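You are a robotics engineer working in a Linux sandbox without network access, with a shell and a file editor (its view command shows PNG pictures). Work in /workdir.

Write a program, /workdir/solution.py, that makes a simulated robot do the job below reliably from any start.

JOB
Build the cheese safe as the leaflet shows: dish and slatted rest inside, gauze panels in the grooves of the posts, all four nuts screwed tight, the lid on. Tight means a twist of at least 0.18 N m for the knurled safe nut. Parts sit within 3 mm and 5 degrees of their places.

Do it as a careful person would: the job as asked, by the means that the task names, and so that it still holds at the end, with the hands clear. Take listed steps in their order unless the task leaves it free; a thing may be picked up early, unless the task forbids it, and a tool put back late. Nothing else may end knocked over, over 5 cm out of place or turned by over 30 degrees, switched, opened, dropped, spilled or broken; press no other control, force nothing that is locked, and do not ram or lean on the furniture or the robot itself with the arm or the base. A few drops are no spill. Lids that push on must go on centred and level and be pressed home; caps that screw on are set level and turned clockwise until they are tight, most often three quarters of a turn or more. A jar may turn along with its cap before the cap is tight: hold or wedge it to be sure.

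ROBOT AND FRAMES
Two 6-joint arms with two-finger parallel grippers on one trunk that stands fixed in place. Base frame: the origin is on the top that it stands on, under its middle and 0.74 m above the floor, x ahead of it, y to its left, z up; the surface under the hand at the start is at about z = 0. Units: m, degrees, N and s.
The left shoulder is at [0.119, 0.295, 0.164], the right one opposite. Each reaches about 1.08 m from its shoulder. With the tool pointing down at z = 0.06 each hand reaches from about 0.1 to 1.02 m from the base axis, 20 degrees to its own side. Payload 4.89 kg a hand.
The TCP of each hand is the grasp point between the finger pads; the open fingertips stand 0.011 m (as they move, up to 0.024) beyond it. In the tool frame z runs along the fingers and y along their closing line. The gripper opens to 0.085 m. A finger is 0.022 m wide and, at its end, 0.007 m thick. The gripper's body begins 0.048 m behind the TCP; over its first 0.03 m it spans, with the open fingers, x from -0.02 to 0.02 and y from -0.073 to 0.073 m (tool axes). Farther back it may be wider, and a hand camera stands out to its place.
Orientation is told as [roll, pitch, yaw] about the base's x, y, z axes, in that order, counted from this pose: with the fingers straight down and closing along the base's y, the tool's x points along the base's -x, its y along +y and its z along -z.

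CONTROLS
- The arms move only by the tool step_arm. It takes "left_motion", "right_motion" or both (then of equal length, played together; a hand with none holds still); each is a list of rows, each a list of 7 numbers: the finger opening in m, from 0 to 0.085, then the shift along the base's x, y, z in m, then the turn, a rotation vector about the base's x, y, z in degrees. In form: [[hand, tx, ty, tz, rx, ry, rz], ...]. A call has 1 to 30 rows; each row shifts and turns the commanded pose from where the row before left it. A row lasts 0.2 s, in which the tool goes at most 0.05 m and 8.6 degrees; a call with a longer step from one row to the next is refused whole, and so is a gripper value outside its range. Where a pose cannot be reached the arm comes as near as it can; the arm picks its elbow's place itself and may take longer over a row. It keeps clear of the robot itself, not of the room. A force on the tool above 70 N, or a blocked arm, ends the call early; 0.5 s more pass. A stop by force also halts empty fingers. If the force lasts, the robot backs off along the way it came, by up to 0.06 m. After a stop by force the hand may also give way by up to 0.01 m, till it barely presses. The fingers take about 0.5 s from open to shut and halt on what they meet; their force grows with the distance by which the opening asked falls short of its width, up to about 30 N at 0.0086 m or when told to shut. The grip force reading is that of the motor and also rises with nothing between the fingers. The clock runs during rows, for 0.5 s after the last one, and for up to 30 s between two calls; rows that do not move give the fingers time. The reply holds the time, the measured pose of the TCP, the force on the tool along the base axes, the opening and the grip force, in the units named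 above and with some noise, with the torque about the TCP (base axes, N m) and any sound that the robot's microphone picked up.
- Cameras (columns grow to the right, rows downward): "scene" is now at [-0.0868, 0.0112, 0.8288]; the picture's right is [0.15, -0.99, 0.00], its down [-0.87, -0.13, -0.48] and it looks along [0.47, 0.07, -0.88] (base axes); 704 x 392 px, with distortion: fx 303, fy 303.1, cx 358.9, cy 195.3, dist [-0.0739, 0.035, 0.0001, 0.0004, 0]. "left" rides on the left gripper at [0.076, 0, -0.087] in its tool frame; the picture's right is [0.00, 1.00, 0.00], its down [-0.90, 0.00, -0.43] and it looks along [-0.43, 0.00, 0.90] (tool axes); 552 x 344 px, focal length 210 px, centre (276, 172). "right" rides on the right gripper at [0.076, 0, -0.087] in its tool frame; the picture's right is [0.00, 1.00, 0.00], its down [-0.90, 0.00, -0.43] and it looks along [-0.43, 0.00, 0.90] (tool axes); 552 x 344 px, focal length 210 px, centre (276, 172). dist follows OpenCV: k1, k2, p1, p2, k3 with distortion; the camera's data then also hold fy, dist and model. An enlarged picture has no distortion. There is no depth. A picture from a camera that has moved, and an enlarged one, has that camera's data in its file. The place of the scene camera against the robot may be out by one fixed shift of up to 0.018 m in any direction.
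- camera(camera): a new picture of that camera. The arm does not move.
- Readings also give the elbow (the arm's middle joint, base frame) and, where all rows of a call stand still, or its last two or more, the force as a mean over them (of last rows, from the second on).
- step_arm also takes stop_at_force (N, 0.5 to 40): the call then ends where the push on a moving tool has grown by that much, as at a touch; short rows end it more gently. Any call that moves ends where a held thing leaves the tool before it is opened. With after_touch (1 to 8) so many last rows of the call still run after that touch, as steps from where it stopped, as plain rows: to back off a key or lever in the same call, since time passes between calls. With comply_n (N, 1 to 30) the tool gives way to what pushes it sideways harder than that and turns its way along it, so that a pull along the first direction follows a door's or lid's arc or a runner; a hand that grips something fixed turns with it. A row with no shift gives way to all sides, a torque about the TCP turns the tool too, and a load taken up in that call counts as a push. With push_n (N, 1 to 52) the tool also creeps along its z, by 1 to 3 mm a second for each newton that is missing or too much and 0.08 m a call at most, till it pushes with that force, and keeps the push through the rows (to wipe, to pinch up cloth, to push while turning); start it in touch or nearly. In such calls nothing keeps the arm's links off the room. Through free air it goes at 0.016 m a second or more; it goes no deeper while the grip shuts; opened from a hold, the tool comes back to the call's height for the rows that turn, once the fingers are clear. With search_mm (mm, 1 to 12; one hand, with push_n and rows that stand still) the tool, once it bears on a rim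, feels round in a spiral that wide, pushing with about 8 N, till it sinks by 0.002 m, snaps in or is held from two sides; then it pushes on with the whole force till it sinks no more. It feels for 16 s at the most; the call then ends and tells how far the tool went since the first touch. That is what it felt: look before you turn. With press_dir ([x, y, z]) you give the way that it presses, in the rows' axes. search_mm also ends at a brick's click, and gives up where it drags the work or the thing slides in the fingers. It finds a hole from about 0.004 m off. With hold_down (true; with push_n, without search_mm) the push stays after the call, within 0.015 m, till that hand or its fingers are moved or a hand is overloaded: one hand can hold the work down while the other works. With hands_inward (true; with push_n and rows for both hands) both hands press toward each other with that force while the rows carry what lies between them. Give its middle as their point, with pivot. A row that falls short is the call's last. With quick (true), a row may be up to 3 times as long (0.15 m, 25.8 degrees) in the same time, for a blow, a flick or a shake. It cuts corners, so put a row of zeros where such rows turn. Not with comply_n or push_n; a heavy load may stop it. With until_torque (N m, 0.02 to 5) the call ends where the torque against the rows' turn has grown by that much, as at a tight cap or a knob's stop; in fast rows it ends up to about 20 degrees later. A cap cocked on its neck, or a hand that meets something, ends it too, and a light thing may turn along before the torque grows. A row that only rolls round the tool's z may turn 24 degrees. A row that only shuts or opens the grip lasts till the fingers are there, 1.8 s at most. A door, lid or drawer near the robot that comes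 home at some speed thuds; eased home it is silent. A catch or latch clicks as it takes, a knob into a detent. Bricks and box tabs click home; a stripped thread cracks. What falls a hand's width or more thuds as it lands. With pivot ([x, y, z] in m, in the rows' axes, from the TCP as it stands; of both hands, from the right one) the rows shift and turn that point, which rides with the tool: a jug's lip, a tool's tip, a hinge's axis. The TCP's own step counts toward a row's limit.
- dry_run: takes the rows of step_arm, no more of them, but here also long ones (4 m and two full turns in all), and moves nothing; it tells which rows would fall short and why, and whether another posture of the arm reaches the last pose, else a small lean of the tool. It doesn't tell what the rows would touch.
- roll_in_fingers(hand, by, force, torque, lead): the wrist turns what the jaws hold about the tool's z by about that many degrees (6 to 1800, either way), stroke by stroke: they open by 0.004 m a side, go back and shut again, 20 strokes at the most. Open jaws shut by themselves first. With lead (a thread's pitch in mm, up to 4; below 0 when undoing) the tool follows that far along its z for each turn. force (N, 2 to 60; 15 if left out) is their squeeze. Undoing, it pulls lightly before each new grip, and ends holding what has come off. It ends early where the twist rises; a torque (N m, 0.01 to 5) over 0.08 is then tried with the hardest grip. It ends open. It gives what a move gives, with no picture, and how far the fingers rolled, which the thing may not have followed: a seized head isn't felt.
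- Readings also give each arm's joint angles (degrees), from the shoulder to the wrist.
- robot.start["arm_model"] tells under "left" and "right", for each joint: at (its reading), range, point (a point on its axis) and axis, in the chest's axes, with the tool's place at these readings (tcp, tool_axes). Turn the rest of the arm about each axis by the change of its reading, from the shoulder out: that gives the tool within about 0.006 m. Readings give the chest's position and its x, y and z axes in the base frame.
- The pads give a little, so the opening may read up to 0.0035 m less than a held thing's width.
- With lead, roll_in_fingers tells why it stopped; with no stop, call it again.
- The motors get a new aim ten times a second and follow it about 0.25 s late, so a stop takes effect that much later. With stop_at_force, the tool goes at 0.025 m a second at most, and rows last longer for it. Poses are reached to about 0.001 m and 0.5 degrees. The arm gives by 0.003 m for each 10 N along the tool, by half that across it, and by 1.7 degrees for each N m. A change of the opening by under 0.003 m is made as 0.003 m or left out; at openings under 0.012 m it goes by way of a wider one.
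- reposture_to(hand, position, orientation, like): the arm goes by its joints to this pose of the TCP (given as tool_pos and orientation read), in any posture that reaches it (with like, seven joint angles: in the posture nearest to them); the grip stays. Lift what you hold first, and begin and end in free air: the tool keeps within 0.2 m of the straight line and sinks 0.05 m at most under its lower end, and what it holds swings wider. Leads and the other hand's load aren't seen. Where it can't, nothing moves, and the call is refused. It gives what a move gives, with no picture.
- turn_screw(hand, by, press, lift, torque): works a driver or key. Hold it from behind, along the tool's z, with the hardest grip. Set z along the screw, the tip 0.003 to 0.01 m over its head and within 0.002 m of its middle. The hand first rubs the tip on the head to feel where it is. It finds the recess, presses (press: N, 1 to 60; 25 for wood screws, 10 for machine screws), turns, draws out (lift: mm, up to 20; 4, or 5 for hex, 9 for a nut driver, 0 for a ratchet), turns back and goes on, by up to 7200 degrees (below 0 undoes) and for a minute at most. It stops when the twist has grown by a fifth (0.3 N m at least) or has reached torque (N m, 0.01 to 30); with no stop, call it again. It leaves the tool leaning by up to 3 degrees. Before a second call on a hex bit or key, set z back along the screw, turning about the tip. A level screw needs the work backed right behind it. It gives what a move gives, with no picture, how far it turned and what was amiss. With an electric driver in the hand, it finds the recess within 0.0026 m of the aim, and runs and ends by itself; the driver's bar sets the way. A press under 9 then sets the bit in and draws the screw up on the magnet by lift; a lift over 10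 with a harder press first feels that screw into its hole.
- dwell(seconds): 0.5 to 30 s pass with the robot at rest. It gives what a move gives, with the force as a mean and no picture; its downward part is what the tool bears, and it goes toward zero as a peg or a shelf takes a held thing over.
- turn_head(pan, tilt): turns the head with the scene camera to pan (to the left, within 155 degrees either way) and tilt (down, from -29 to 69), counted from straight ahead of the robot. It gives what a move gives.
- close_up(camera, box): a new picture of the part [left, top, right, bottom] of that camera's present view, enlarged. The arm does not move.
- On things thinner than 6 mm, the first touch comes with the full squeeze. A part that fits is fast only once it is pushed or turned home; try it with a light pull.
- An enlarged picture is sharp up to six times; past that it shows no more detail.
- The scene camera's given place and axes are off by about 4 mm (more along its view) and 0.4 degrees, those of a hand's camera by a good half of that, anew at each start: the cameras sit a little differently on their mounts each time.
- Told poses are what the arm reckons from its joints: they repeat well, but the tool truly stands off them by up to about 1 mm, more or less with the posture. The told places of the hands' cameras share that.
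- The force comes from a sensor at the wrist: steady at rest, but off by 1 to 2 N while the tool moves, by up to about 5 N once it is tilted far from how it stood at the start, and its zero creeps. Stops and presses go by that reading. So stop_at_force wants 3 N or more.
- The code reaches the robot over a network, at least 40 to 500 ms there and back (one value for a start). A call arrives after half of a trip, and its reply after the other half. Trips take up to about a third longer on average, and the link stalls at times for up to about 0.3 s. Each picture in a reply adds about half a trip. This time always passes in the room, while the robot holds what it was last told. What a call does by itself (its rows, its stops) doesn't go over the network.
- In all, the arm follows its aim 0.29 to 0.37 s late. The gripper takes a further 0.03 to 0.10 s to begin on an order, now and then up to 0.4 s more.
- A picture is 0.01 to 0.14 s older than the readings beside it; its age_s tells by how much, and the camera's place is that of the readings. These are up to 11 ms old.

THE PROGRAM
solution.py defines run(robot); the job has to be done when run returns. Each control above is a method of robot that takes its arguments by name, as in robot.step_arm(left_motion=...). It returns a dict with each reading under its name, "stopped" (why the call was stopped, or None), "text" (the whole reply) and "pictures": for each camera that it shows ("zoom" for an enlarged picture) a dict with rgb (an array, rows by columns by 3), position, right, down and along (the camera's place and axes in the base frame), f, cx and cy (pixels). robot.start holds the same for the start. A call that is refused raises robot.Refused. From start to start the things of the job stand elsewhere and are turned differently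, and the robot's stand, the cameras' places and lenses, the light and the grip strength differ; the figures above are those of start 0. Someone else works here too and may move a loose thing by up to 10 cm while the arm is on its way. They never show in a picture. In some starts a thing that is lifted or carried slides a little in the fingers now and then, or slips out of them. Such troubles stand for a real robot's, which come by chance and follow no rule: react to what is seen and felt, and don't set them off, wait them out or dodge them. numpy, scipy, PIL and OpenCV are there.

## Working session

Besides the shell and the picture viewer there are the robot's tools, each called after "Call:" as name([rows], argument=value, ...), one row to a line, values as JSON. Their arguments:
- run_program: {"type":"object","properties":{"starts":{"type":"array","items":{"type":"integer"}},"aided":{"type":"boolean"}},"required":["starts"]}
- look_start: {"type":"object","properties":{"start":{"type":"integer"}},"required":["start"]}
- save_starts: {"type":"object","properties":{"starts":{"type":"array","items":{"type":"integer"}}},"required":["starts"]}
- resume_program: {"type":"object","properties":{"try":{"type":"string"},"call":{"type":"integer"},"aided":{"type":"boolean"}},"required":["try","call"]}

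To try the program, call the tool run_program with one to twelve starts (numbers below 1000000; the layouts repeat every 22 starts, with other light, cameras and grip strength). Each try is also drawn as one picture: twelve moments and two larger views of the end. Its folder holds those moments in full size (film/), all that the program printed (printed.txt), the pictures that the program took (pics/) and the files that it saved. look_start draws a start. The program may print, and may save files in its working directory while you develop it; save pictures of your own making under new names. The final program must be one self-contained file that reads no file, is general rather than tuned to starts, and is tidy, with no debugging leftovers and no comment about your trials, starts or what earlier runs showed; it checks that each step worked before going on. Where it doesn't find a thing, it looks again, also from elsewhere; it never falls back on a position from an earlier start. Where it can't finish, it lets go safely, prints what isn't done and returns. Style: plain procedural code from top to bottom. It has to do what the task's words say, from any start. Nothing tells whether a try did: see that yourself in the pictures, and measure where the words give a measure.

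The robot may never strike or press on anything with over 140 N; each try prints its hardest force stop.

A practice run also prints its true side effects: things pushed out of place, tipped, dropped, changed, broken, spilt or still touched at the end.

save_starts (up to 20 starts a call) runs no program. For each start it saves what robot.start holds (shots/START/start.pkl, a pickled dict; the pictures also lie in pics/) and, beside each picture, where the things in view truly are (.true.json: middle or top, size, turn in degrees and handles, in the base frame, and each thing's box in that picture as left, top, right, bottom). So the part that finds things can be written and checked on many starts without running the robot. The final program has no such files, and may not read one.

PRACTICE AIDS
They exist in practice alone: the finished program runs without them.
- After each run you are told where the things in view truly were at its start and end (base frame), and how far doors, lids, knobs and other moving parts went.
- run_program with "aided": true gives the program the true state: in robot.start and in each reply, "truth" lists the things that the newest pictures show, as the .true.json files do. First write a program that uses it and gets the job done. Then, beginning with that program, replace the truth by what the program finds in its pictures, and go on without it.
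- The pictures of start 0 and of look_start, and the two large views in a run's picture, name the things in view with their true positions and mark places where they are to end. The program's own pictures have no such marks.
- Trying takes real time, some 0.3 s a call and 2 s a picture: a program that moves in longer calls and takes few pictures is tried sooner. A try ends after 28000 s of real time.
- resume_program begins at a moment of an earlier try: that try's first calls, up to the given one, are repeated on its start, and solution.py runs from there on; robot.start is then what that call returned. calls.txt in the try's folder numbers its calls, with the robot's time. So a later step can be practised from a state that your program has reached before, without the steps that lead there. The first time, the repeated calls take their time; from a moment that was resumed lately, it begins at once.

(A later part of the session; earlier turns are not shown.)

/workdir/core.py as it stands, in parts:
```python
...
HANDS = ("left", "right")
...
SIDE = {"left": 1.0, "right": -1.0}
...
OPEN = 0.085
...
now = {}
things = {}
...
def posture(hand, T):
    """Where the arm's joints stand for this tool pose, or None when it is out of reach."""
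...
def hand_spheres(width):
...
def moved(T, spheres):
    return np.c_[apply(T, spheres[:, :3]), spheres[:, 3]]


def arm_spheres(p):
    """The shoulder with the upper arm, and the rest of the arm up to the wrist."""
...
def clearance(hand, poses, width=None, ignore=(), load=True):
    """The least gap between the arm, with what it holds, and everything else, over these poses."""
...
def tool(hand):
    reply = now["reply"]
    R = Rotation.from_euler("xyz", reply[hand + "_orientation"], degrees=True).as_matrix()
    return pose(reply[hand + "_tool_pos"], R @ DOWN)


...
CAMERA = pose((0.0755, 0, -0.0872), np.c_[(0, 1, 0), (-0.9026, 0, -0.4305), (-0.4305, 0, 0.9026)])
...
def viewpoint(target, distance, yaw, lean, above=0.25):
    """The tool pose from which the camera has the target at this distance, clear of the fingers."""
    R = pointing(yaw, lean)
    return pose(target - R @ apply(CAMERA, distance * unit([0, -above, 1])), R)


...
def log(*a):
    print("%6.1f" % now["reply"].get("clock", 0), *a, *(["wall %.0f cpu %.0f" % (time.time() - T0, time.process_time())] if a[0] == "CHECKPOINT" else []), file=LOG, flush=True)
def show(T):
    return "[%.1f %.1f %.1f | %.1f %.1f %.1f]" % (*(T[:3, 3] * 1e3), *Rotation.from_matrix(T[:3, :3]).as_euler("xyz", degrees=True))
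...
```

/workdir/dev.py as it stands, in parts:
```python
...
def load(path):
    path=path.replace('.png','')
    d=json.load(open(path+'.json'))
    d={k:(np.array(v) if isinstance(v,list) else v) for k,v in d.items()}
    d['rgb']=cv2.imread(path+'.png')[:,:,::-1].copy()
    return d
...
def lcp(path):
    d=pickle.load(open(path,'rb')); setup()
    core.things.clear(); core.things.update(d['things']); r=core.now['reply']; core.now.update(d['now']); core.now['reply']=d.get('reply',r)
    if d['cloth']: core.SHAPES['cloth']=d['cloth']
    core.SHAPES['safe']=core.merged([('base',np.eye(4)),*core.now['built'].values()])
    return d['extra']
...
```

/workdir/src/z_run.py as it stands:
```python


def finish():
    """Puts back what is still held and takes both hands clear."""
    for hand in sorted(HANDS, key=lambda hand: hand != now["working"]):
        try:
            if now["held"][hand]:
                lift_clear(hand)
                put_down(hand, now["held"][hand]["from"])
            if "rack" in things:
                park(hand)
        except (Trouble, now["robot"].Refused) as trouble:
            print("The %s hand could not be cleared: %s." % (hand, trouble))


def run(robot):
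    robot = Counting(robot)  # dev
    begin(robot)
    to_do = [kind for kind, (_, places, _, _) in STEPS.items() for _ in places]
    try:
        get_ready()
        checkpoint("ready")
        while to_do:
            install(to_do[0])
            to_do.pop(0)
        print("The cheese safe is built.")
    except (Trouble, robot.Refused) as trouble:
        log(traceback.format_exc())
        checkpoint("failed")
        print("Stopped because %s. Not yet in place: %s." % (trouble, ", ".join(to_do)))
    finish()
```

View /workdir/start0/pics/000_scene.png

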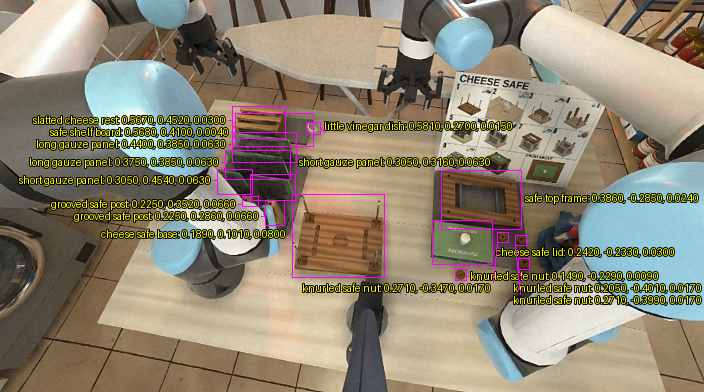

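```bash
cd /workdir && ls shots | head -50 | tr '\n' ' '; ls shots/0 shots/0/pics; cat dev.py | head -70; ls runs/022_start154 | head; ls runs/*/pics 2>/dev/null | head; python3 - <<'E'
import pickle,numpy as np
for s in range(0,12):
    d=pickle.load(open(f'/workdir/shots/{s}/start.pkl','rb'))
    p=d['pictures']['scene']; print(s,np.round(p['position'],3),np.round(p['along'],2),round(p['f'],1),p['rgb'].shape,d['head pan, tilt'], d['chest position'], round(d['pictures']['left']['f'],1), round(d['pictures']['right']['f'],1))
print(p.keys())
E
```

```text
0 1 10 11 12 13 14 15 16 17 18 19 2 20 21 22 23 24 25 26 27 28 29 3 30 31 32 33 34 35 36 37 38 39 4 5 6 7 8 9 shots/0:
pics
start.pkl

shots/0/pics:
000_left.json
000_left.png
000_left.true.json
000_right.json
000_right.png
000_right.true.json
000_scene.json
000_scene.png
000_scene.true.json
import json,cv2,numpy as np,glob,os
def load(path):
    path=path.replace('.png','')
    d=json.load(open(path+'.json'))
    d={k:(np.array(v) if isinstance(v,list) else v) for k,v in d.items()}
    d['rgb']=cv2.imread(path+'.png')[:,:,::-1].copy()
    return d
def back(pic,uv,z):
    uv=np.atleast_2d(np.array(uv,float))
    r=pic['along']+((uv[:,:1]-pic['cx'])*pic['right']+(uv[:,1:]-pic['cy'])*pic['down'])/pic['f']
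    return pic['position']+r*((z-pic['position'][2])/r[:,2:])
def proj(pic,P):
    d=np.asarray(P,float)-pic['position']; z=d@pic['along']
    return np.stack([pic['cx']+pic['f']*(d@pic['right'])/z, pic['cy']+pic['f']*(d@pic['down'])/z],-1)
def rect(pic,c,ex,ey,w,h,res,grid=None):
    """picture on the plane through c spanned by ex (right), ey (down); w,h,res,grid in mm"""
    X,Y=np.meshgrid(np.arange(-w/2,w/2,res),np.arange(-h/2,h/2,res))
    P=np.array(c)+X[...,None]*1e-3*np.array(ex)+Y[...,None]*1e-3*np.array(ey)
    uv=proj(pic,P).astype(np.float32)-0.5
    im=cv2.remap(pic['rgb'][:,:,::-1],uv[...,0],uv[...,1],cv2.INTER_CUBIC)
    if grid:
        H,W=im.shape[:2]
        for k in range(-int(w/2/grid),int(w/2/grid)+1):
            x=int(round((k*grid+w/2)/res)); 
            for y in range(-int(h/2/grid),int(h/2/grid)+1): cv2.circle(im,(x,int(round((y*grid+h/2)/res))),1,(255,255,0) if (k%5 or y%5) else (0,0,255),-1)
    return im
import core,pickle
def setup(start=0):
    class Rb: pass
    r=Rb(); r.start=pickle.load(open('/workdir/shots/0/start.pkl','rb')); core.begin(r)
def lpic(path,hand,width=0.085,tool=None):
    d=load(path); p=core.as_picture(hand,d); p['tool']=p['told']@core.inverse(core.CAMERA) if tool is None else tool; p['width']=width; p['rgb']=d['rgb']; return p
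def truth(s):
    T={}
    for ss in (s%22,s%22+22):
      for c in ('scene','left','right'):
        try: L=json.load(open(f'/workdir/shots/{ss}/pics/000_{c}.true.json'))['things']
        except: continue
        for t in L:
            if t['centre'] not in [u['centre'] for u in T.get(t['name'],[])]: T.setdefault(t['name'],[]).append(t)
    return T
def draw(pic,items,scale=2,im=None):
    if im is None:
        im=np.clip(np.exp(pic['log'])-8,0,255).astype(np.uint8)[:,:,::-1]
        im=cv2.resize(im,None,fx=scale,fy=scale,interpolation=cv2.INTER_CUBIC)
    for k,(kind,T) in enumerate(items):
        P,_=core.edges_in_view(kind,T,pic,core.solids_of([]))
        for u in (core.project(pic,P)+0.5)*scale-0.5: 
            x,y=int(round(u[0])),int(round(u[1])); im[y,x]=[(255,255,0),(255,0,255),(0,255,0),(0,0,255)][k%4]
            if scale>=2: im[y,x+1]=im[y,x]
    return im
def grid(ims,cols):
    h=max(i.shape[0] for i in ims);w=max(i.shape[1] for i in ims); rows=(len(ims)+cols-1)//cols
    M=np.zeros((rows*h,cols*w,3),np.uint8)
    for k,i in enumerate(ims): M[k//cols*h:k//cols*h+i.shape[0],k%cols*w:k%cols*w+i.shape[1]]=i
    return M
def rect2(pic,T,c,ex,ey,w,h,res,grid=10):
    """rectified view on a plane given in the part's frame (mm), with a grid"""
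    X,Y=np.meshgrid(np.arange(-w/2,w/2,res),np.arange(-h/2,h/2,res))
    P=core.apply(T,np.array(c)*1e-3+X[...,None]*1e-3*np.array(ex)+Y[...,None]*1e-3*np.array(ey))
    uv=core.project(pic,P).astype(np.float32)
    im=cv2.remap(np.ascontiguousarray(pic['rgb'][:,:,::-1]),uv[...,0],uv[...,1],cv2.INTER_CUBIC)
    for k in range(-int(w/2/grid),int(w/2/grid)+1):
        for y in range(-int(h/2/grid),int(h/2/grid)+1): cv2.circle(im,(int(round((k*grid+w/2)/res)),int(round((y*grid+h/2)/res))),1,(255,255,0) if (k%5 or y%5) else (0,0,255),-1)
    return im
def prof(pic,T,a,b,along=(0,0,0),n=3):
    """edge positions (mm along a->b) in the part's frame"""
    a,b=np.array(a)*1e-3,np.array(b)*1e-3; L=np.linalg.norm(b-a); t=np.arange(0,L,0.0001)
    c=0
    for k in np.linspace(-1,1,9):
calls.txt
cp_105.pkl
cp_49.pkl
data.pkl
film.png
log.txt
printed.txt
solution.py
000_scene.png
0 [-0.087  0.011  0.829] [ 0.47  0.07 -0.88] 303.0 (392, 704, 3) [8.8, 61.6] [-0.0, -0.0001, 0.164] 210.3 210.3Traceback (most recent call last):
  File "<stdin>", line 4, in <module>
KeyError: 'head pan, tilt'
```

```bash
cd /workdir && python3 - <<'E'
import pickle,numpy as np
for s in range(0,40,3):
    d=pickle.load(open(f'/workdir/shots/{s}/start.pkl','rb'))
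    p=d['pictures']['scene']; print(s,np.round(p['position'],3),np.round(p['along'],2),round(p['f'],1),round(p['cx'],1),round(p['cy'],1),p['rgb'].shape, d['chest position'], round(d['pictures']['left']['f'],1), round(d['pictures']['right']['f'],1), d['pictures']['right']['rgb'].shape)
print(p.keys()); print(d.keys())
E
sed -n 70,140p dev.py; grep -n "COLUMNS\|ROWS\|FOCAL\|in_frame\|\[\"hand\"\]" src/*.py | cut -c1-170
```

```text
0 [-0.087  0.011  0.829] [ 0.47  0.07 -0.88] 303.0 358.9 195.3 (392, 704, 3) [-0.0, -0.0001, 0.164] 210.3 210.3 (344, 552, 3)
3 [-0.048 -0.718  1.348] [ 0.27  0.49 -0.83] 488.4 358.9 195.3 (392, 704, 3) [0.0001, 0.0, 0.1638] 210.3 210.3 (344, 552, 3)
6 [-0.264  0.554  0.898] [ 0.57 -0.4  -0.72] 475.3 358.9 195.3 (392, 704, 3) [0.0001, 0.0002, 0.164] 210.3 210.3 (344, 552, 3)
9 [ 0.062 -0.927  0.746] [ 0.37  0.7  -0.61] 416.2 358.9 195.3 (392, 704, 3) [0.0001, -0.0, 0.164] 210.3 210.3 (344, 552, 3)
12 [ 0.062 -0.912  0.555] [ 0.32  0.84 -0.44] 482.2 358.9 195.3 (392, 704, 3) [-0.0001, -0.0002, 0.1641] 210.3 210.3 (344, 552, 3)
15 [-0.087 -0.007  0.828] [ 0.46 -0.04 -0.88] 283.4 358.9 195.3 (392, 704, 3) [-0.0001, -0.0, 0.1641] 210.3 210.3 (344, 552, 3)
18 [ 0.056 -0.845  0.726] [ 0.33  0.74 -0.59] 441.0 358.9 195.3 (392, 704, 3) [-0.0, 0.0, 0.1639] 210.3 210.3 (344, 552, 3)
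21 [-0.186 -0.763  1.288] [ 0.35  0.45 -0.82] 491.5 358.9 195.3 (392, 704, 3) [-0.0, -0.0002, 0.164] 210.3 210.3 (344, 552, 3)
24 [-0.308  0.774  1.349] [ 0.47 -0.39 -0.79] 491.5 358.9 195.3 (392, 704, 3) [0.0, 0.0001, 0.1639] 210.3 210.3 (344, 552, 3)
27 [ 0.061 -0.665  1.024] [ 0.34  0.47 -0.82] 378.7 358.9 195.3 (392, 704, 3) [-0.0001, -0.0001, 0.1639] 210.3 210.3 (344, 552, 3)
30 [-0.098 -0.696  1.329] [ 0.31  0.47 -0.82] 476.4 358.9 195.3 (392, 704, 3) [0.0, 0.0, 0.1638] 210.3 210.3 (344, 552, 3)
33 [ 0.094 -0.85   0.749] [ 0.19  0.72 -0.67] 475.0 358.9 195.3 (392, 704, 3) [0.0002, 0.0, 0.164] 210.3 210.3 (344, 552, 3)
36 [-0.091  0.013  0.826] [ 0.43  0.08 -0.9 ] 308.2 358.9 195.3 (392, 704, 3) [-0.0001, -0.0003, 0.164] 210.3 210.3 (344, 552, 3)
39 [-0.633  0.982  1.41 ] [ 0.54 -0.5  -0.68] 491.5 358.9 195.3 (392, 704, 3) [-0.0, -0.0001, 0.1641] 210.3 210.3 (344, 552, 3)
dict_keys(['position', 'right', 'down', 'along', 'f', 'cx', 'cy', 'fy', 'dist', 'model', 'age_s', 'rgb'])
dict_keys(['stopped', 'text', 'clock', 'left_tool_pos', 'left_orientation', 'left_force', 'left_torque', 'left_grip_width', 'left_grasp_force', 'left_joint angles', 'left_elbow', 'right_tool_pos', 'right_orientation', 'right_force', 'right_torque', 'right_grip_width', 'right_grasp_force', 'right_joint angles', 'right_elbow', 'chest position', 'chest axes', 'pictures', 'arm_model'])
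    for k in np.linspace(-1,1,9):
        P=core.apply(T,a+t[:,None]*(b-a)/L+k*np.array(along)*1e-3); c=c+core.sample(core.blurred(pic,0.8),core.project(pic,P)[None])[0]/9
    g=np.linalg.norm(np.gradient(c,axis=0),axis=1)*10
    i=[k for k in range(3,len(g)-3) if g[k]==g[max(0,k-5):k+6].max()]
    i=sorted(sorted(i,key=lambda k:-g[k])[:n]); ax=np.argmax(np.abs(b-a))
    return [(round(float((a+t[k]*(b-a)/L)[ax]*1e3),1),round(float(g[k]),2)) for k in i]
KIND={'cheese safe base':'base','grooved safe post':'post','long gauze panel':'long','short gauze panel':'short','little vinegar dish':'dish','slatted cheese rest':'rest','safe top frame':'frame','cheese safe lid':'lid','knurled safe nut':'nut'}
def tposes(s):
    out=[]
    for n,L in truth(s).items():
        if n in KIND:
            for t in L:
                if any(k==KIND[n] and np.linalg.norm(T[:2,3]-t['centre'][:2])<.004 for k,T,_ in out): continue
                out.append((KIND[n],core.pose((*t['centre'][:2],t['centre'][2]-t['size'][2]/2),yaw=t['yaw']),t['tilt']))
    return out
def rpics(run,s):
    out=[]
    for f in sorted(glob.glob(f'/workdir/runs/{run}_start{s}/pics/*.png')):
        if '/000_' in f: continue
        d=json.load(open(f[:-4]+'.json')); out.append(f)
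    return out
def lcp(path):
    d=pickle.load(open(path,'rb')); setup()
    core.things.clear(); core.things.update(d['things']); r=core.now['reply']; core.now.update(d['now']); core.now['reply']=d.get('reply',r)
    if d['cloth']: core.SHAPES['cloth']=d['cloth']
    core.SHAPES['safe']=core.merged([('base',np.eye(4)),*core.now['built'].values()])
    return d['extra']
def ldata(d):
    cps=sorted(glob.glob(d+'/cp_*.pkl'),key=lambda f:int(f.split('_')[-1][:-4])); lcp(cps[-1])
    D=pickle.load(open(d+'/data.pkl','rb')); G={}
    for e in D:
        p=e['pic']; p['log']=np.log(p['rgb'].astype(np.float32)+8); p['blurred']={}
        e['truth']=e['truth']['things'] if isinstance(e['truth'],dict) else e['truth']
        G.setdefault(e['label'],[]).append(e)
    return G
def use(e):
    core.things.clear(); core.things.update({n:t for n,t in e['things'].items() if not n.startswith(('junk','brass'))})
    if e['table'] is not None: core.now['table',e['pic']['hand']]=e['table']
src/d_see.py:4:FOCAL, COLUMNS, ROWS = 210.3, 552, 344
src/d_see.py:26:        size = np.array([COLUMNS, ROWS])
src/d_see.py:27:        uv = np.clip(FOCAL * local[:, :2] / np.maximum(local[:, 2:], 0.02) + size / 2, 0, size)
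src/d_see.py:29:        if half[0] < 0.45 * COLUMNS:
src/d_see.py:59:    return pic["told"] @ now["mount"][pic["hand"]]
src/d_see.py:75:def in_frame(uv, margin=2):
src/d_see.py:76:    return (uv[..., 0] > margin) & (uv[..., 0] < COLUMNS - 1 - margin) & (uv[..., 1] > margin) & (uv[..., 1] < ROWS - 1 - margin)
src/d_see.py:128:    seen = in_frame(project(pic, points), 4)
src/d_see.py:171:    return strength * in_frame(project(pic, line_points)), offsets, pixel
src/d_see.py:202:    hand, total, share = pics[0]["hand"], np.zeros(12), 0.0
src/d_see.py:276:        if pic["f"] < 1.05 * FOCAL:
src/d_see.py:277:            places = on_plane(pic, np.dstack(np.meshgrid(np.arange(0, COLUMNS, 4), np.arange(0, ROWS, 4))), 0)
src/d_see.py:281:                now["table", pic["hand"]] = np.median(warm[warm[:, 0] > np.percentile(warm[:, 0], 55)], axis=0)
src/d_see.py:282:        pic["tints"] = tint - np.float32(now.get(("table", pic["hand"]), (5.0, 0.17, 0.22)))
src/d_see.py:293:    coarse = np.dstack(np.meshgrid(np.arange(2, COLUMNS, 4), np.arange(2, ROWS, 4)))
src/d_see.py:295:    return cv2.resize(np.float32([first_hit(camera_of(pic)[:3, 3], row, solids) for row in ends]), (COLUMNS, ROWS))
src/d_see.py:303:    return points, uv, in_frame(uv) & (sample(depths(pic, finger_solids(pic)), uv) > 0.9)
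src/d_see.py:392:    seen &= in_frame(pic["f"] * rays.transpose(0, 2, 1) + pic["centre"])
src/e_find.py:47:    log("   fit", kind, show(T), "share %.2f" % share, now.get("weak"), "colour %.2f" % colour, "zoom %.1f" % (pics[-1]["f"] / FOCAL))
```

```bash
cd /workdir && cp -r src src_026
cat > t13.py <<'E'
from dev import *
from core import *
import core,glob
for s in (177,178,181,186,180):
    f=[l for l in open(f'runs/026_start{s}/log.txt') if 'CHECKPOINT ready' in l][0].split()
    lcp(f'runs/026_start{s}/cp_{f[4]}.pkl')
    safe=things['safe']['pose']; target=safe[:3,3]+0.15*Z
    print(s,show(safe),show(tool('left')))
    for hand in HANDS:
        save=dict(now['reply'])
        if hand=='left':
            now['reply']=dict(save); now['reply']['right_tool_pos']=[0.4,-0.3,0.3]; now['reply']['right_orientation']=[0,0,0]
        else:
            now['reply']=dict(save); now['reply']['left_tool_pos']=[0.4,0.4,0.3]; now['reply']['left_orientation']=[0,0,0]
        for lean in (-40,-30,52,65):
            out=[]
            for yaw in range(-180,180,15):
                T=viewpoint(target,0.44,yaw,lean); ray=(T@CAMERA)[:3,3]-target
                az=np.degrees(np.arctan2(ray[1],ray[0]))
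                if SIDE[hand]*ray[1]<0.1: continue
                p=posture(hand,T)
                if not p: continue
                c=clearance(hand,[T])
                sp=np.vstack([*arm_spheres(p),moved(T,hand_spheres(OPEN))]); sp=sp[sp[:,2]+sp[:,3]>0.18]
                gap=(np.hypot(*(sp[:,:2]-target[:2]).T)-sp[:,3]).min()
                out.append('az%d r%d p%d c%d g%d'%(az,p['roll'],p['pan'],c*1e3,gap*1e3))
            print('  ',hand,lean,' | '.join(out))
        now['reply']=save
    if s==181: break
E
python3 t13.py
```

```text
177 [410.1 49.3 0.6 | 0.1 -0.0 90.2] [409.1 91.1 195.2 | 179.7 -0.2 -179.9]
   left -40 az29 r-153 p-3 c96 g173 | az45 r-145 p3 c88 g221 | az60 r-138 p10 c69 g221 | az75 r-129 p17 c51 g221 | az90 r-121 p25 c34 g221 | az105 r-112 p32 c17 g221 | az120 r-107 p43 c-35 g221 | az150 r4 p-36 c96 g221
   left -30 az29 r-146 p-7 c96 g173 | az45 r-136 p-2 c96 g173 | az60 r-126 p3 c89 g173 | az75 r-115 p7 c76 g173 | az90 r-102 p11 c67 g173 | az105 r-87 p12 c64 g173 | az120 r-64 p7 c76 g173 | az135 r-32 p-8 c96 g173 | az150 r3 p-33 c96 g173
   left 52 az45 r25 p7 c77 g218 | az59 r30 p15 c56 g254 | az75 r36 p24 c35 g254 | az89 r40 p35 c13 g254 | az105 r41 p50 c-11 g254 | az150 r-171 p-43 c-1000 g254
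   left 65 az44 r16 p10 c68 g217 | az59 r19 p20 c45 g259 | az75 r22 p31 c21 g290 | az90 r23 p44 c0 g292 | az105 r19 p64 c-20 g266 | az150 r-159 p-71 c96 g297
   right -40 az-150 r-21 p57 c51 g221 | az-135 r12 p29 c102 g221 | az-120 r52 p0 c86 g221 | az-105 r82 p-8 c85 g221 | az-90 r100 p-8 c85 g221 | az-75 r115 p-4 c85 g221 | az-60 r126 p0 c86 g221 | az-45 r136 p5 c89 g221
   right -30 az-150 r-18 p50 c73 g173 | az-135 r9 p34 c102 g173 | az-120 r37 p18 c97 g173 | az-105 r63 p8 c90 g173 | az-90 r84 p5 c88 g173 | az-75 r100 p5 c89 g173 | az-60 r114 p8 c90 g173 | az-45 r127 p11 c92 g173 | az-29 r137 p16 c96 g173
   right 52 az-150 r154 p67 c50 g254 | az-135 r-161 p16 c96 g254 | az-105 r-70 p-27 c50 g254 | az-89 r-59 p-20 c84 g254 | az-75 r-49 p-12 c84 g254 | az-59 r-40 p-5 c85 g254 | az-45 r-32 p1 c79 g254
   right 65 az-150 r151 p81 c30 g297 | az-105 r-32 p-48 c-29 g297 | az-90 r-34 p-31 c86 g297 | az-75 r-30 p-20 c84 g297 | az-59 r-25 p-11 c16 g297 | az-44 r-20 p-2 c5 g279
178 [410.6 148.5 1.5 | -0.0 0.1 90.3] [409.6 190.3 197.2 | -179.8 -0.1 -179.6]
   left -40 az29 r-160 p4 c89 g117 | az45 r-154 p12 c80 g173 | az60 r-147 p20 c68 g221 | az74 r-142 p29 c53 g221 | az90 r-136 p39 c32 g221 | az105 r-134 p51 c6 g221 | az120 r-141 p73 c-30 g221
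   left -30 az29 r-154 p1 c92 g167 | az45 r-146 p7 c86 g173 | az60 r-138 p14 c77 g173 | az75 r-130 p21 c67 g173 | az90 r-121 p27 c56 g173 | az105 r-111 p33 c34 g173 | az120 r-101 p39 c-10 g173 | az135 r-87 p42 c-32 g173 | az150 r-36 p10 c82 g173
   left 52 az29 r14 p6 c87 g100 | az45 r19 p15 c76 g152 | az59 r23 p25 c60 g197 | az75 r27 p35 c41 g234 | az89 r29 p47 c16 g227 | az105 r28 p63 c-16 g231 | az119 r15 p95 c-23 g112
   left 65 az45 r11 p18 c72 g159 | az59 r14 p28 c54 g195 | az75 r16 p40 c31 g221 | az90 r17 p54 c1 g226 | az105 r14 p72 c-23 g203 | az119 r6 p105 c-23 g74
   right -40 az-150 r-29 p66 c-14 g221 | az-135 r-3 p49 c79 g221 | az-120 r25 p27 c102 g221 | az-105 r55 p13 c102 g221 | az-90 r80 p7 c102 g221 | az-74 r99 p7 c102 g221 | az-60 r115 p10 c102 g221 | az-45 r127 p14 c102 g221
   right -30 az-150 r-26 p59 c25 g173 | az-135 r-2 p48 c84 g173 | az-120 r21 p35 c102 g173 | az-105 r45 p25 c102 g173 | az-90 r67 p19 c102 g173 | az-75 r87 p17 c102 g173 | az-60 r103 p18 c102 g173 | az-45 r117 p20 c102 g173
   right 52 az-150 r149 p74 c-34 g254 | az-135 r176 p50 c-1000 g254 | az-119 r-149 p16 c102 g254 | az-105 r-111 p-1 c102 g254 | az-89 r-84 p-3 c102 g254 | az-75 r-65 p0 c102 g254 | az-59 r-51 p4 c102 g254 | az-45 r-40 p9 c80 g254
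   right 65 az-150 r149 p84 c-28 g297 | az-135 r176 p53 c-1000 g297 | az-105 r-75 p-21 c90 g297 | az-90 r-56 p-15 c102 g297 | az-75 r-43 p-8 c88 g297 | az-59 r-34 p-1 c18 g297 | az-45 r-26 p4 c7 g297
181 [409.9 0.0 0.8 | 0.0 0.1 89.7] [410.1 42.3 194.9 | 180.0 -0.1 179.8]
   left -40 az29 r-149 p-7 c102 g198 | az45 r-141 p-1 c102 g221 | az60 r-132 p5 c102 g221 | az74 r-122 p11 c102 g221 | az90 r-111 p16 c95 g221 | az105 r-97 p21 c79 g221 | az120 r-76 p19 c95 g221 | az135 r-29 p-8 c102 g221 | az150 r15 p-49 c94 g221
   left -30 az29 r-141 p-12 c102 g173 | az45 r-131 p-7 c102 g173 | az60 r-120 p-2 c102 g173 | az75 r-108 p0 c102 g173 | az90 r-93 p2 c102 g173 | az105 r-74 p1 c102 g173 | az120 r-49 p-6 c102 g173 | az135 r-18 p-23 c102 g173 | az150 r11 p-43 c102 g173
   left 52 az45 r28 p3 c102 g251 | az59 r35 p10 c102 g254 | az75 r42 p18 c97 g254 | az89 r49 p28 c75 g254 | az105 r53 p39 c-5 g254 | az150 r-160 p-60 c83 g254
   left 65 az45 r18 p6 c102 g248 | az59 r22 p15 c102 g293 | az75 r25 p26 c80 g297 | az90 r28 p38 c53 g297 | az105 r24 p57 c1 g297 | az150 r-154 p-78 c73 g297
   right -40 az-150 r-15 p49 c94 g221 | az-135 r29 p8 c102 g221 | az-120 r76 p-19 c102 g221 | az-105 r97 p-21 c78 g221 | az-90 r111 p-16 c94 g221 | az-74 r122 p-11 c102 g221 | az-60 r132 p-5 c102 g221 | az-45 r141 p1 c102 g221 | az-29 r149 p7 c102 g198
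   right -30 az-150 r-11 p43 c102 g173 | az-135 r18 p23 c102 g173 | az-120 r49 p6 c102 g173 | az-105 r74 p-1 c102 g173 | az-90 r93 p-2 c102 g173 | az-75 r108 p0 c102 g173 | az-60 r120 p2 c102 g173 | az-45 r131 p7 c102 g173 | az-29 r141 p12 c102 g173
   right 52 az-150 r160 p60 c78 g254 | az-105 r-53 p-39 c-5 g254 | az-89 r-49 p-28 c79 g254 | az-75 r-42 p-18 c102 g254 | az-59 r-35 p-10 c102 g254 | az-45 r-28 p-3 c94 g250
   right 65 az-150 r154 p78 c70 g297 | az-105 r-24 p-57 c1 g297 | az-90 r-28 p-38 c101 g297 | az-75 r-25 p-26 c102 g297 | az-59 r-22 p-15 c58 g293 | az-45 r-18 p-6 c0 g248
```

```bash
cd /workdir && ls && wc -l src/*.py && cat build.sh
```

```text
__pycache__
build.sh
core.py
core0.py
dev.py
ed.py
exp
lg.sh
lib0.py
mont.py
nuts_tab.py
pics
reach_nuts.py
runs
shots
solution.py
src
src_018
src_022
src_026
start0
t1.py
t10.py
t11.py
t12.py
t13.py
t2.py
t3.py
t4.py
t5.py
t6.py
t7.py
t8.py
t9.py
t_col.py
tab.py
v
why.py
   96 src/a_head.py
  172 src/b_shapes.py
  317 src/c_arm.py
  439 src/d_see.py
  228 src/e_find.py
  342 src/f_hand.py
  210 src/g_steps.py
   31 src/z_run.py
 1835 total
#!/bin/bash
# usage: build.sh [experiment file]; with CP=path/to/cp.pkl the state is embedded as BLOB. Without arguments: final file.
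cat src/[a-y]_*.py > core0.py
cat core0.py exp/devlog.py | sed 's/^LOG = open("log.txt", "w")/import sys; LOG = sys.stdout/' > core.py
if [ -n "$1" ]; then
  cat core0.py exp/devlog.py "$@" > solution.py
  if [ -n "$CP" ]; then python3 -c "
import sys,base64,zlib
print('BLOB = %r' % base64.b64encode(zlib.compress(open('$CP','rb').read())))" >> solution.py; fi
else cat core0.py src/z_run.py | grep -v -E '^\s*(log|checkpoint)\(|# dev$' > solution.py; fi
python3 -m py_compile solution.py
```

```bash
cd /workdir && cat src/a_head.py src/b_shapes.py
```

```text
"""Builds the cheese safe: dish, rest, posts, panels, top frame, nuts and lid, in the leaflet's order.

Every part is found and measured with the hand cameras by fitting its known edges to the pictures.
Poses are 4 x 4 matrices in the base frame; lengths are in metres and angles in degrees.
"""
import heapq
import itertools

import cv2
import numpy as np
from scipy.spatial.transform import Rotation

HANDS = ("left", "right")
OTHER = {"left": "right", "right": "left"}
SIDE = {"left": 1.0, "right": -1.0}
X, Y, Z = np.eye(3)
DOWN = np.diag([-1.0, 1.0, -1.0])
OPEN = 0.085

# The state of the job: the robot, its last readings, and the things as they were last seen.
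now = {}
things = {}


class Trouble(Exception):
    """A step could not be done."""


# ---------------------------------------------------------------- poses

def unit(v):
    v = np.asarray(v, float)
    return v / np.maximum(np.linalg.norm(v, axis=-1, keepdims=True), 1e-12)


def turn(vector):
    return Rotation.from_rotvec(np.asarray(vector, float), degrees=True).as_matrix()


def turn_vector(R):
    return Rotation.from_matrix(R).as_rotvec(degrees=True)


def pose(position=(0, 0, 0), R=None, yaw=0.0):
    T = np.eye(4)
    T[:3, :3] = turn(yaw * Z) if R is None else R
    T[:3, 3] = position
    return T


def inverse(T):
    return pose(-T[:3, :3].T @ T[:3, 3], T[:3, :3].T)


def apply(T, points):
    return np.asarray(points, float) @ T[:3, :3].T + T[:3, 3]


def shifted(T, by):
    return pose(T[:3, 3] + by, T[:3, :3])


def raised(T, by):
    return shifted(T, by * Z)


def wrap(angle, period=360.0):
    return (angle + period / 2) % period - period / 2


def yaw_of(T):
    return np.degrees(np.arctan2(T[1, 0], T[0, 0]))


def tilt_of(T):
    return np.degrees(np.arccos(np.clip(T[2, 2], -1, 1)))


def swing(a, b):
    """The shortest turn that takes the direction a to b."""
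    axis = np.cross(a, b)
    if np.linalg.norm(axis) < 1e-9:
        axis = np.cross(a, Y if abs(a[1]) < 0.9 else X)
    return turn(unit(axis) * np.degrees(np.arctan2(np.linalg.norm(np.cross(a, b)), np.dot(a, b))))


def pointing(yaw, lean=0.0):
    """Tool axes for fingers down; a positive lean moves the wrist away from the camera's side."""
    return turn(yaw * Z) @ turn(lean * Y) @ DOWN


def apart(A, B):
    """The distance and the angle between two poses."""
    return np.linalg.norm(A[:3, 3] - B[:3, 3]), np.linalg.norm(turn_vector(A[:3, :3] @ B[:3, :3].T))


# ---------------------------------------------------------------- the parts of the kit
# A part's origin is the middle of its underside. Its solids are boxes and upright cylinders; its
# edges are what the cameras fit: straight lines, level rings, and the outlines of round barrels.

BASE_TOP, SEAT, ROD_TOP = 0.020, 0.015, 0.159
CORNERS = [(0.095, 0.062), (-0.095, 0.062), (-0.095, -0.062), (0.095, -0.062)]
POST_H, PANEL_H, FRAME_H, NUT_H, DISH_H, REST_H = 0.116, 0.109, 0.012, 0.017, 0.019, 0.044
LID_PLUG, TRAY_TOP = 0.009, 0.008
PITCH, NUT_REST, STROKE, TWISTS = 0.001, 0.0053, 310.0, (0.28, 0.28, 0.25, 0.22, 0.21)
PANELS, ROUND = ("long", "short"), ("dish", "nut")


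def box(x, y, hx, hy, z0, z1):
    return [x, y, (z0 + z1) / 2, hx, hy, (z1 - z0) / 2, 0]


def cylinder(x, y, radius, z0, z1):
    return [x, y, (z0 + z1) / 2, radius, radius, (z1 - z0) / 2, 1]


def outline(points):
    return [(points[i - 1], points[i]) for i in range(len(points))]


def rectangle(x, y, hx, hy, z):
    return outline([(x + a * hx, y + b * hy, z) for a, b in ((1, 1), (-1, 1), (-1, -1), (1, -1))])


def box_edges(x, y, hx, hy, z0, z1):
    uprights = [((x + a * hx, y + b * hy, z0), (x + a * hx, y + b * hy, z1)) for a in (-1, 1) for b in (-1, 1)]
    return rectangle(x, y, hx, hy, z0) + rectangle(x, y, hx, hy, z1) + uprights


def skin(solids, count=160):
    """Points scattered over the faces of these solids."""
    chance = np.random.default_rng(0)
    solids = np.array(solids, float)
    areas = solids[:, [4, 3, 3]] * solids[:, [5, 5, 4]] * (1, 1, 3)
    which, axis = np.divmod(chance.choice(areas.size, count, p=areas.ravel() / areas.sum()), 3)
    local = chance.uniform(-0.8, 0.8, (count, 3))
    local[np.arange(count), axis] = chance.choice((-1, 1), count)
    is_round = solids[which, 6] > 0
    local[is_round, :2] = unit(local[is_round, :2]) * np.where(axis[is_round] == 2, 0.65, 1.0)[:, None]
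    return solids[which, :3] + local * solids[which, 3:6]


def shape(solids, lines=(), rings=(), barrels=(), spacing=0.003, colour=None, painted=None):
    points, tangents = [np.zeros((0, 3))], [np.zeros((0, 3))]
    for a, b in lines:
        a, b = np.array(a), np.array(b)
        length = np.linalg.norm(b - a)
        count = int(np.clip(length / spacing, 3, 24))
        margin = min(0.0015 / length, 0.3)
        points.append(a + np.linspace(margin, 1 - margin, count)[:, None] * (b - a))
        tangents.append(np.tile(unit(b - a), (count, 1)))
    for x, y, radius, z in rings:
        a = np.linspace(0, 2 * np.pi, int(np.clip(2 * np.pi * radius / spacing, 16, 48)), endpoint=False)
        points.append(np.c_[x + radius * np.cos(a), y + radius * np.sin(a), 0 * a + z])
        tangents.append(np.c_[-np.sin(a), np.cos(a), 0 * a])
    return {"solids": np.array(solids, float), "points": np.vstack(points), "tangents": np.vstack(tangents),
            "barrels": list(barrels), "colour": colour, "faces": skin(painted or solids)}


def merged(parts):
    """One shape of several parts that stand square to each other; the first of them gives its colour."""
    solids, points, tangents, barrels, faces = [], [], [], [], []
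    for kind, T in parts:
        model = SHAPES[kind]
        sizes = model["solids"][:, [4, 3, 5, 6] if abs(T[0, 1]) > 0.7 else [3, 4, 5, 6]]
        solids.append(np.c_[apply(T, model["solids"][:, :3]), sizes])
        points.append(apply(T, model["points"]))
        tangents.append(model["tangents"] @ T[:3, :3].T)
        barrels += [(x + T[0, 3], y + T[1, 3], r, z0 + T[2, 3], z1 + T[2, 3]) for x, y, r, z0, z1 in model["barrels"]]
        if model["colour"] == SHAPES[parts[0][0]]["colour"]:
            faces.append(apply(T, model["faces"]))
    return {"solids": np.vstack(solids), "points": np.vstack(points), "tangents": np.vstack(tangents),
            "barrels": barrels, "colour": SHAPES[parts[0][0]]["colour"], "faces": np.vstack(faces)}


def base_shape():
    lines = rectangle(0, 0, 0.1148, 0.0818, BASE_TOP - 0.0003)
    for x, y in CORNERS:
        lines += rectangle(x, y, 0.0126, 0.0126, BASE_TOP)
    for x in (-0.068, 0.068):
        lines += rectangle(x, 0, 0.0055, 0.0446, BASE_TOP)
    rods = [cylinder(x, y, 0.003, SEAT, ROD_TOP) for x, y in CORNERS]
    plate = [box(0, 0, 0.115, 0.082, 0, BASE_TOP)]
    return shape(plate + rods, lines, [(0, 0, 0.0216, BASE_TOP)], [(x, y, 0.003, 0.10, 0.153) for x, y in CORNERS],
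                 spacing=0.004, colour="wood", painted=plate)


def dish_shape():
    rim = [cylinder(0.0196 * np.cos(a), 0.0196 * np.sin(a), 0.0008, DISH_H - 0.0005, DISH_H) for a in np.arange(24) * np.pi / 12]
    return shape([cylinder(0, 0, 0.021, 0, DISH_H)], rings=[(0, 0, 0.0208, DISH_H), (0, 0, 0.0183, DISH_H), (0, 0, 0.0205, 0.001)],
                 barrels=[(0, 0, 0.021, 0.003, 0.016)], spacing=0.002, colour="white", painted=rim)


def rest_shape():
    solids, lines = [], []
    for y in (0, -0.036, 0.036):
        solids.append(box(0, y, 0.078, 0.009, 0.036, REST_H))
        lines += box_edges(0, y, 0.0778, 0.0089, 0.0362, REST_H - 0.0002)
    for x in (-0.068, 0.068):
        solids.append(box(x, 0, 0.005, 0.044, 0, 0.036))
        lines += box_edges(x, 0, 0.0049, 0.0438, 0.0002, 0.0358)
    return shape(solids, lines, spacing=0.004, colour="wood")


def post_shape():
    """The grooves face along +x and +y."""
    w, g, d = 0.0118, 0.0035, 0.007
    plan = [(-w, -w), (w, -w), (w, -g), (d, -g), (d, g), (w, g), (w, w), (g, w), (g, d), (-g, d), (-g, w), (-w, w)]
    lines = outline([(x, y, POST_H - 0.0003) for x, y in plan])
    lines += [(a, b) for a, b in outline([(x, y, 0.0003) for x, y in plan]) if w in np.abs(np.add(a, b) / 2)]
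    lines += [((x, y, 0.002), (x, y, POST_H - 0.002)) for x, y in plan if w in (abs(x), abs(y))]
    return shape([box(0, 0, 0.012, 0.012, 0, POST_H)], lines, [(0, 0, 0.0036, POST_H)], spacing=0.0015, colour="wood")


def panel_shape(length):
    h, stile, rail = length / 2, 0.016, 0.014
    lines = box_edges(0, 0, h - 0.0002, 0.003, 0.0002, PANEL_H - 0.0002)
    for y in (-0.003, 0.003):
        lines += outline([(h - stile, y, rail), (stile - h, y, rail), (stile - h, y, PANEL_H - rail), (h - stile, y, PANEL_H - rail)])
    bars = [box(s * (h - stile / 2), 0, stile / 2, 0.003, 0, PANEL_H) for s in (-1, 1)]
    bars += [box(0, 0, h, 0.003, z, z + rail) for z in (0, PANEL_H - rail)]
    return shape([box(0, 0, h, 0.003, 0, PANEL_H)], lines, colour="green", painted=bars)


def frame_shape():
    solids = [box(0, y, 0.113, 0.0175, 0, FRAME_H) for y in (-0.0625, 0.0625)]
    solids += [box(x, 0, 0.019, 0.045, 0, FRAME_H) for x in (-0.094, 0.094)]
    lines = box_edges(0, 0, 0.1128, 0.0798, 0.0002, FRAME_H - 0.0002) + box_edges(0, 0, 0.075, 0.045, 0, FRAME_H)
    return shape(solids, lines, [(x, y, 0.0036, FRAME_H) for x, y in CORNERS], spacing=0.004, colour="wood")


def nut_shape():
    rings = [(0.0124, NUT_H), (0.0131, 0.0158), (0.0131, 0.0052), (0.0097, 0), (0.0043, NUT_H), (0.0043, 0)]
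    return shape([cylinder(0, 0, 0.0132, 0.005, NUT_H), cylinder(0, 0, 0.0097, 0, 0.005)], rings=[(0, 0, *ring) for ring in rings],
                 barrels=[(0, 0, 0.0133, 0.006, 0.015), (0, 0, 0.0097, 0.001, 0.004)], spacing=0.0015, colour="brass")


def lid_shape():
    plate, plug = box(0, 0, 0.081, 0.051, LID_PLUG, 0.014), box(0, 0, 0.074, 0.044, 0, LID_PLUG)
    knob = [cylinder(0, 0, 0.013, 0.028, 0.044), cylinder(0, 0, 0.008, 0.014, 0.028)]
    return shape([plate, plug] + knob, box_edges(0, 0, 0.0808, 0.0508, LID_PLUG + 0.0002, 0.0138), [(0, 0, 0.011, 0.014)],
                 [(0, 0, 0.013, 0.030, 0.040)], spacing=0.004, colour="green", painted=[plate])


SHAPES = {
    "base": base_shape(), "dish": dish_shape(), "rest": rest_shape(), "post": post_shape(), "long": panel_shape(0.175),
    "short": panel_shape(0.109), "frame": frame_shape(), "nut": nut_shape(), "lid": lid_shape(),
    "tray": shape([box(0, 0, 0.14, 0.135, 0, TRAY_TOP)]),
    "leaflet": shape([box(0.025 * k, 0, 0.0125, 0.22, 0, 0.036 * (k + 1)) for k in range(8)]),
    "beyond": shape([box(x + 0.25, y - 0.6, 0.25, 0.6, -0.1, 0.155) for x, y in ((0, 0.25), (0.015, 0.32), (0.04, 0.41), (0.075, 0.6))]),
    "table": shape([box(0.35, 0, 0.6, 1.0, -0.1, 0)]),
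    "mast": shape([cylinder(0, 0, 0.075, 0, 0.9)]),
}

# The parts that are the same when they are turned over, and that turn.
OVERTURNS = {"post": pose(POST_H * Z, turn(180 * unit(X + Y))), "long": pose(PANEL_H * Z, turn(180 * X)),
             "short": pose(PANEL_H * Z, turn(180 * X)), "frame": pose(FRAME_H * Z, turn(180 * X))}

# How the panels and posts stand in their rack.
RACK = [("long", pose((x, 0, TRAY_TOP), yaw=90)) for x in (0.045, 0.11)]
RACK += [("short", pose((-0.025, y, TRAY_TOP), yaw=90)) for y in (-0.069, 0.069)]
RACK += [("post", pose((-0.105, y, TRAY_TOP), yaw=90)) for y in (-0.099, -0.033, 0.033, 0.099)]
SHAPES["rack"] = merged(RACK)


def note(name, kind, T):
    things[name] = {"kind": kind, "pose": T}
```

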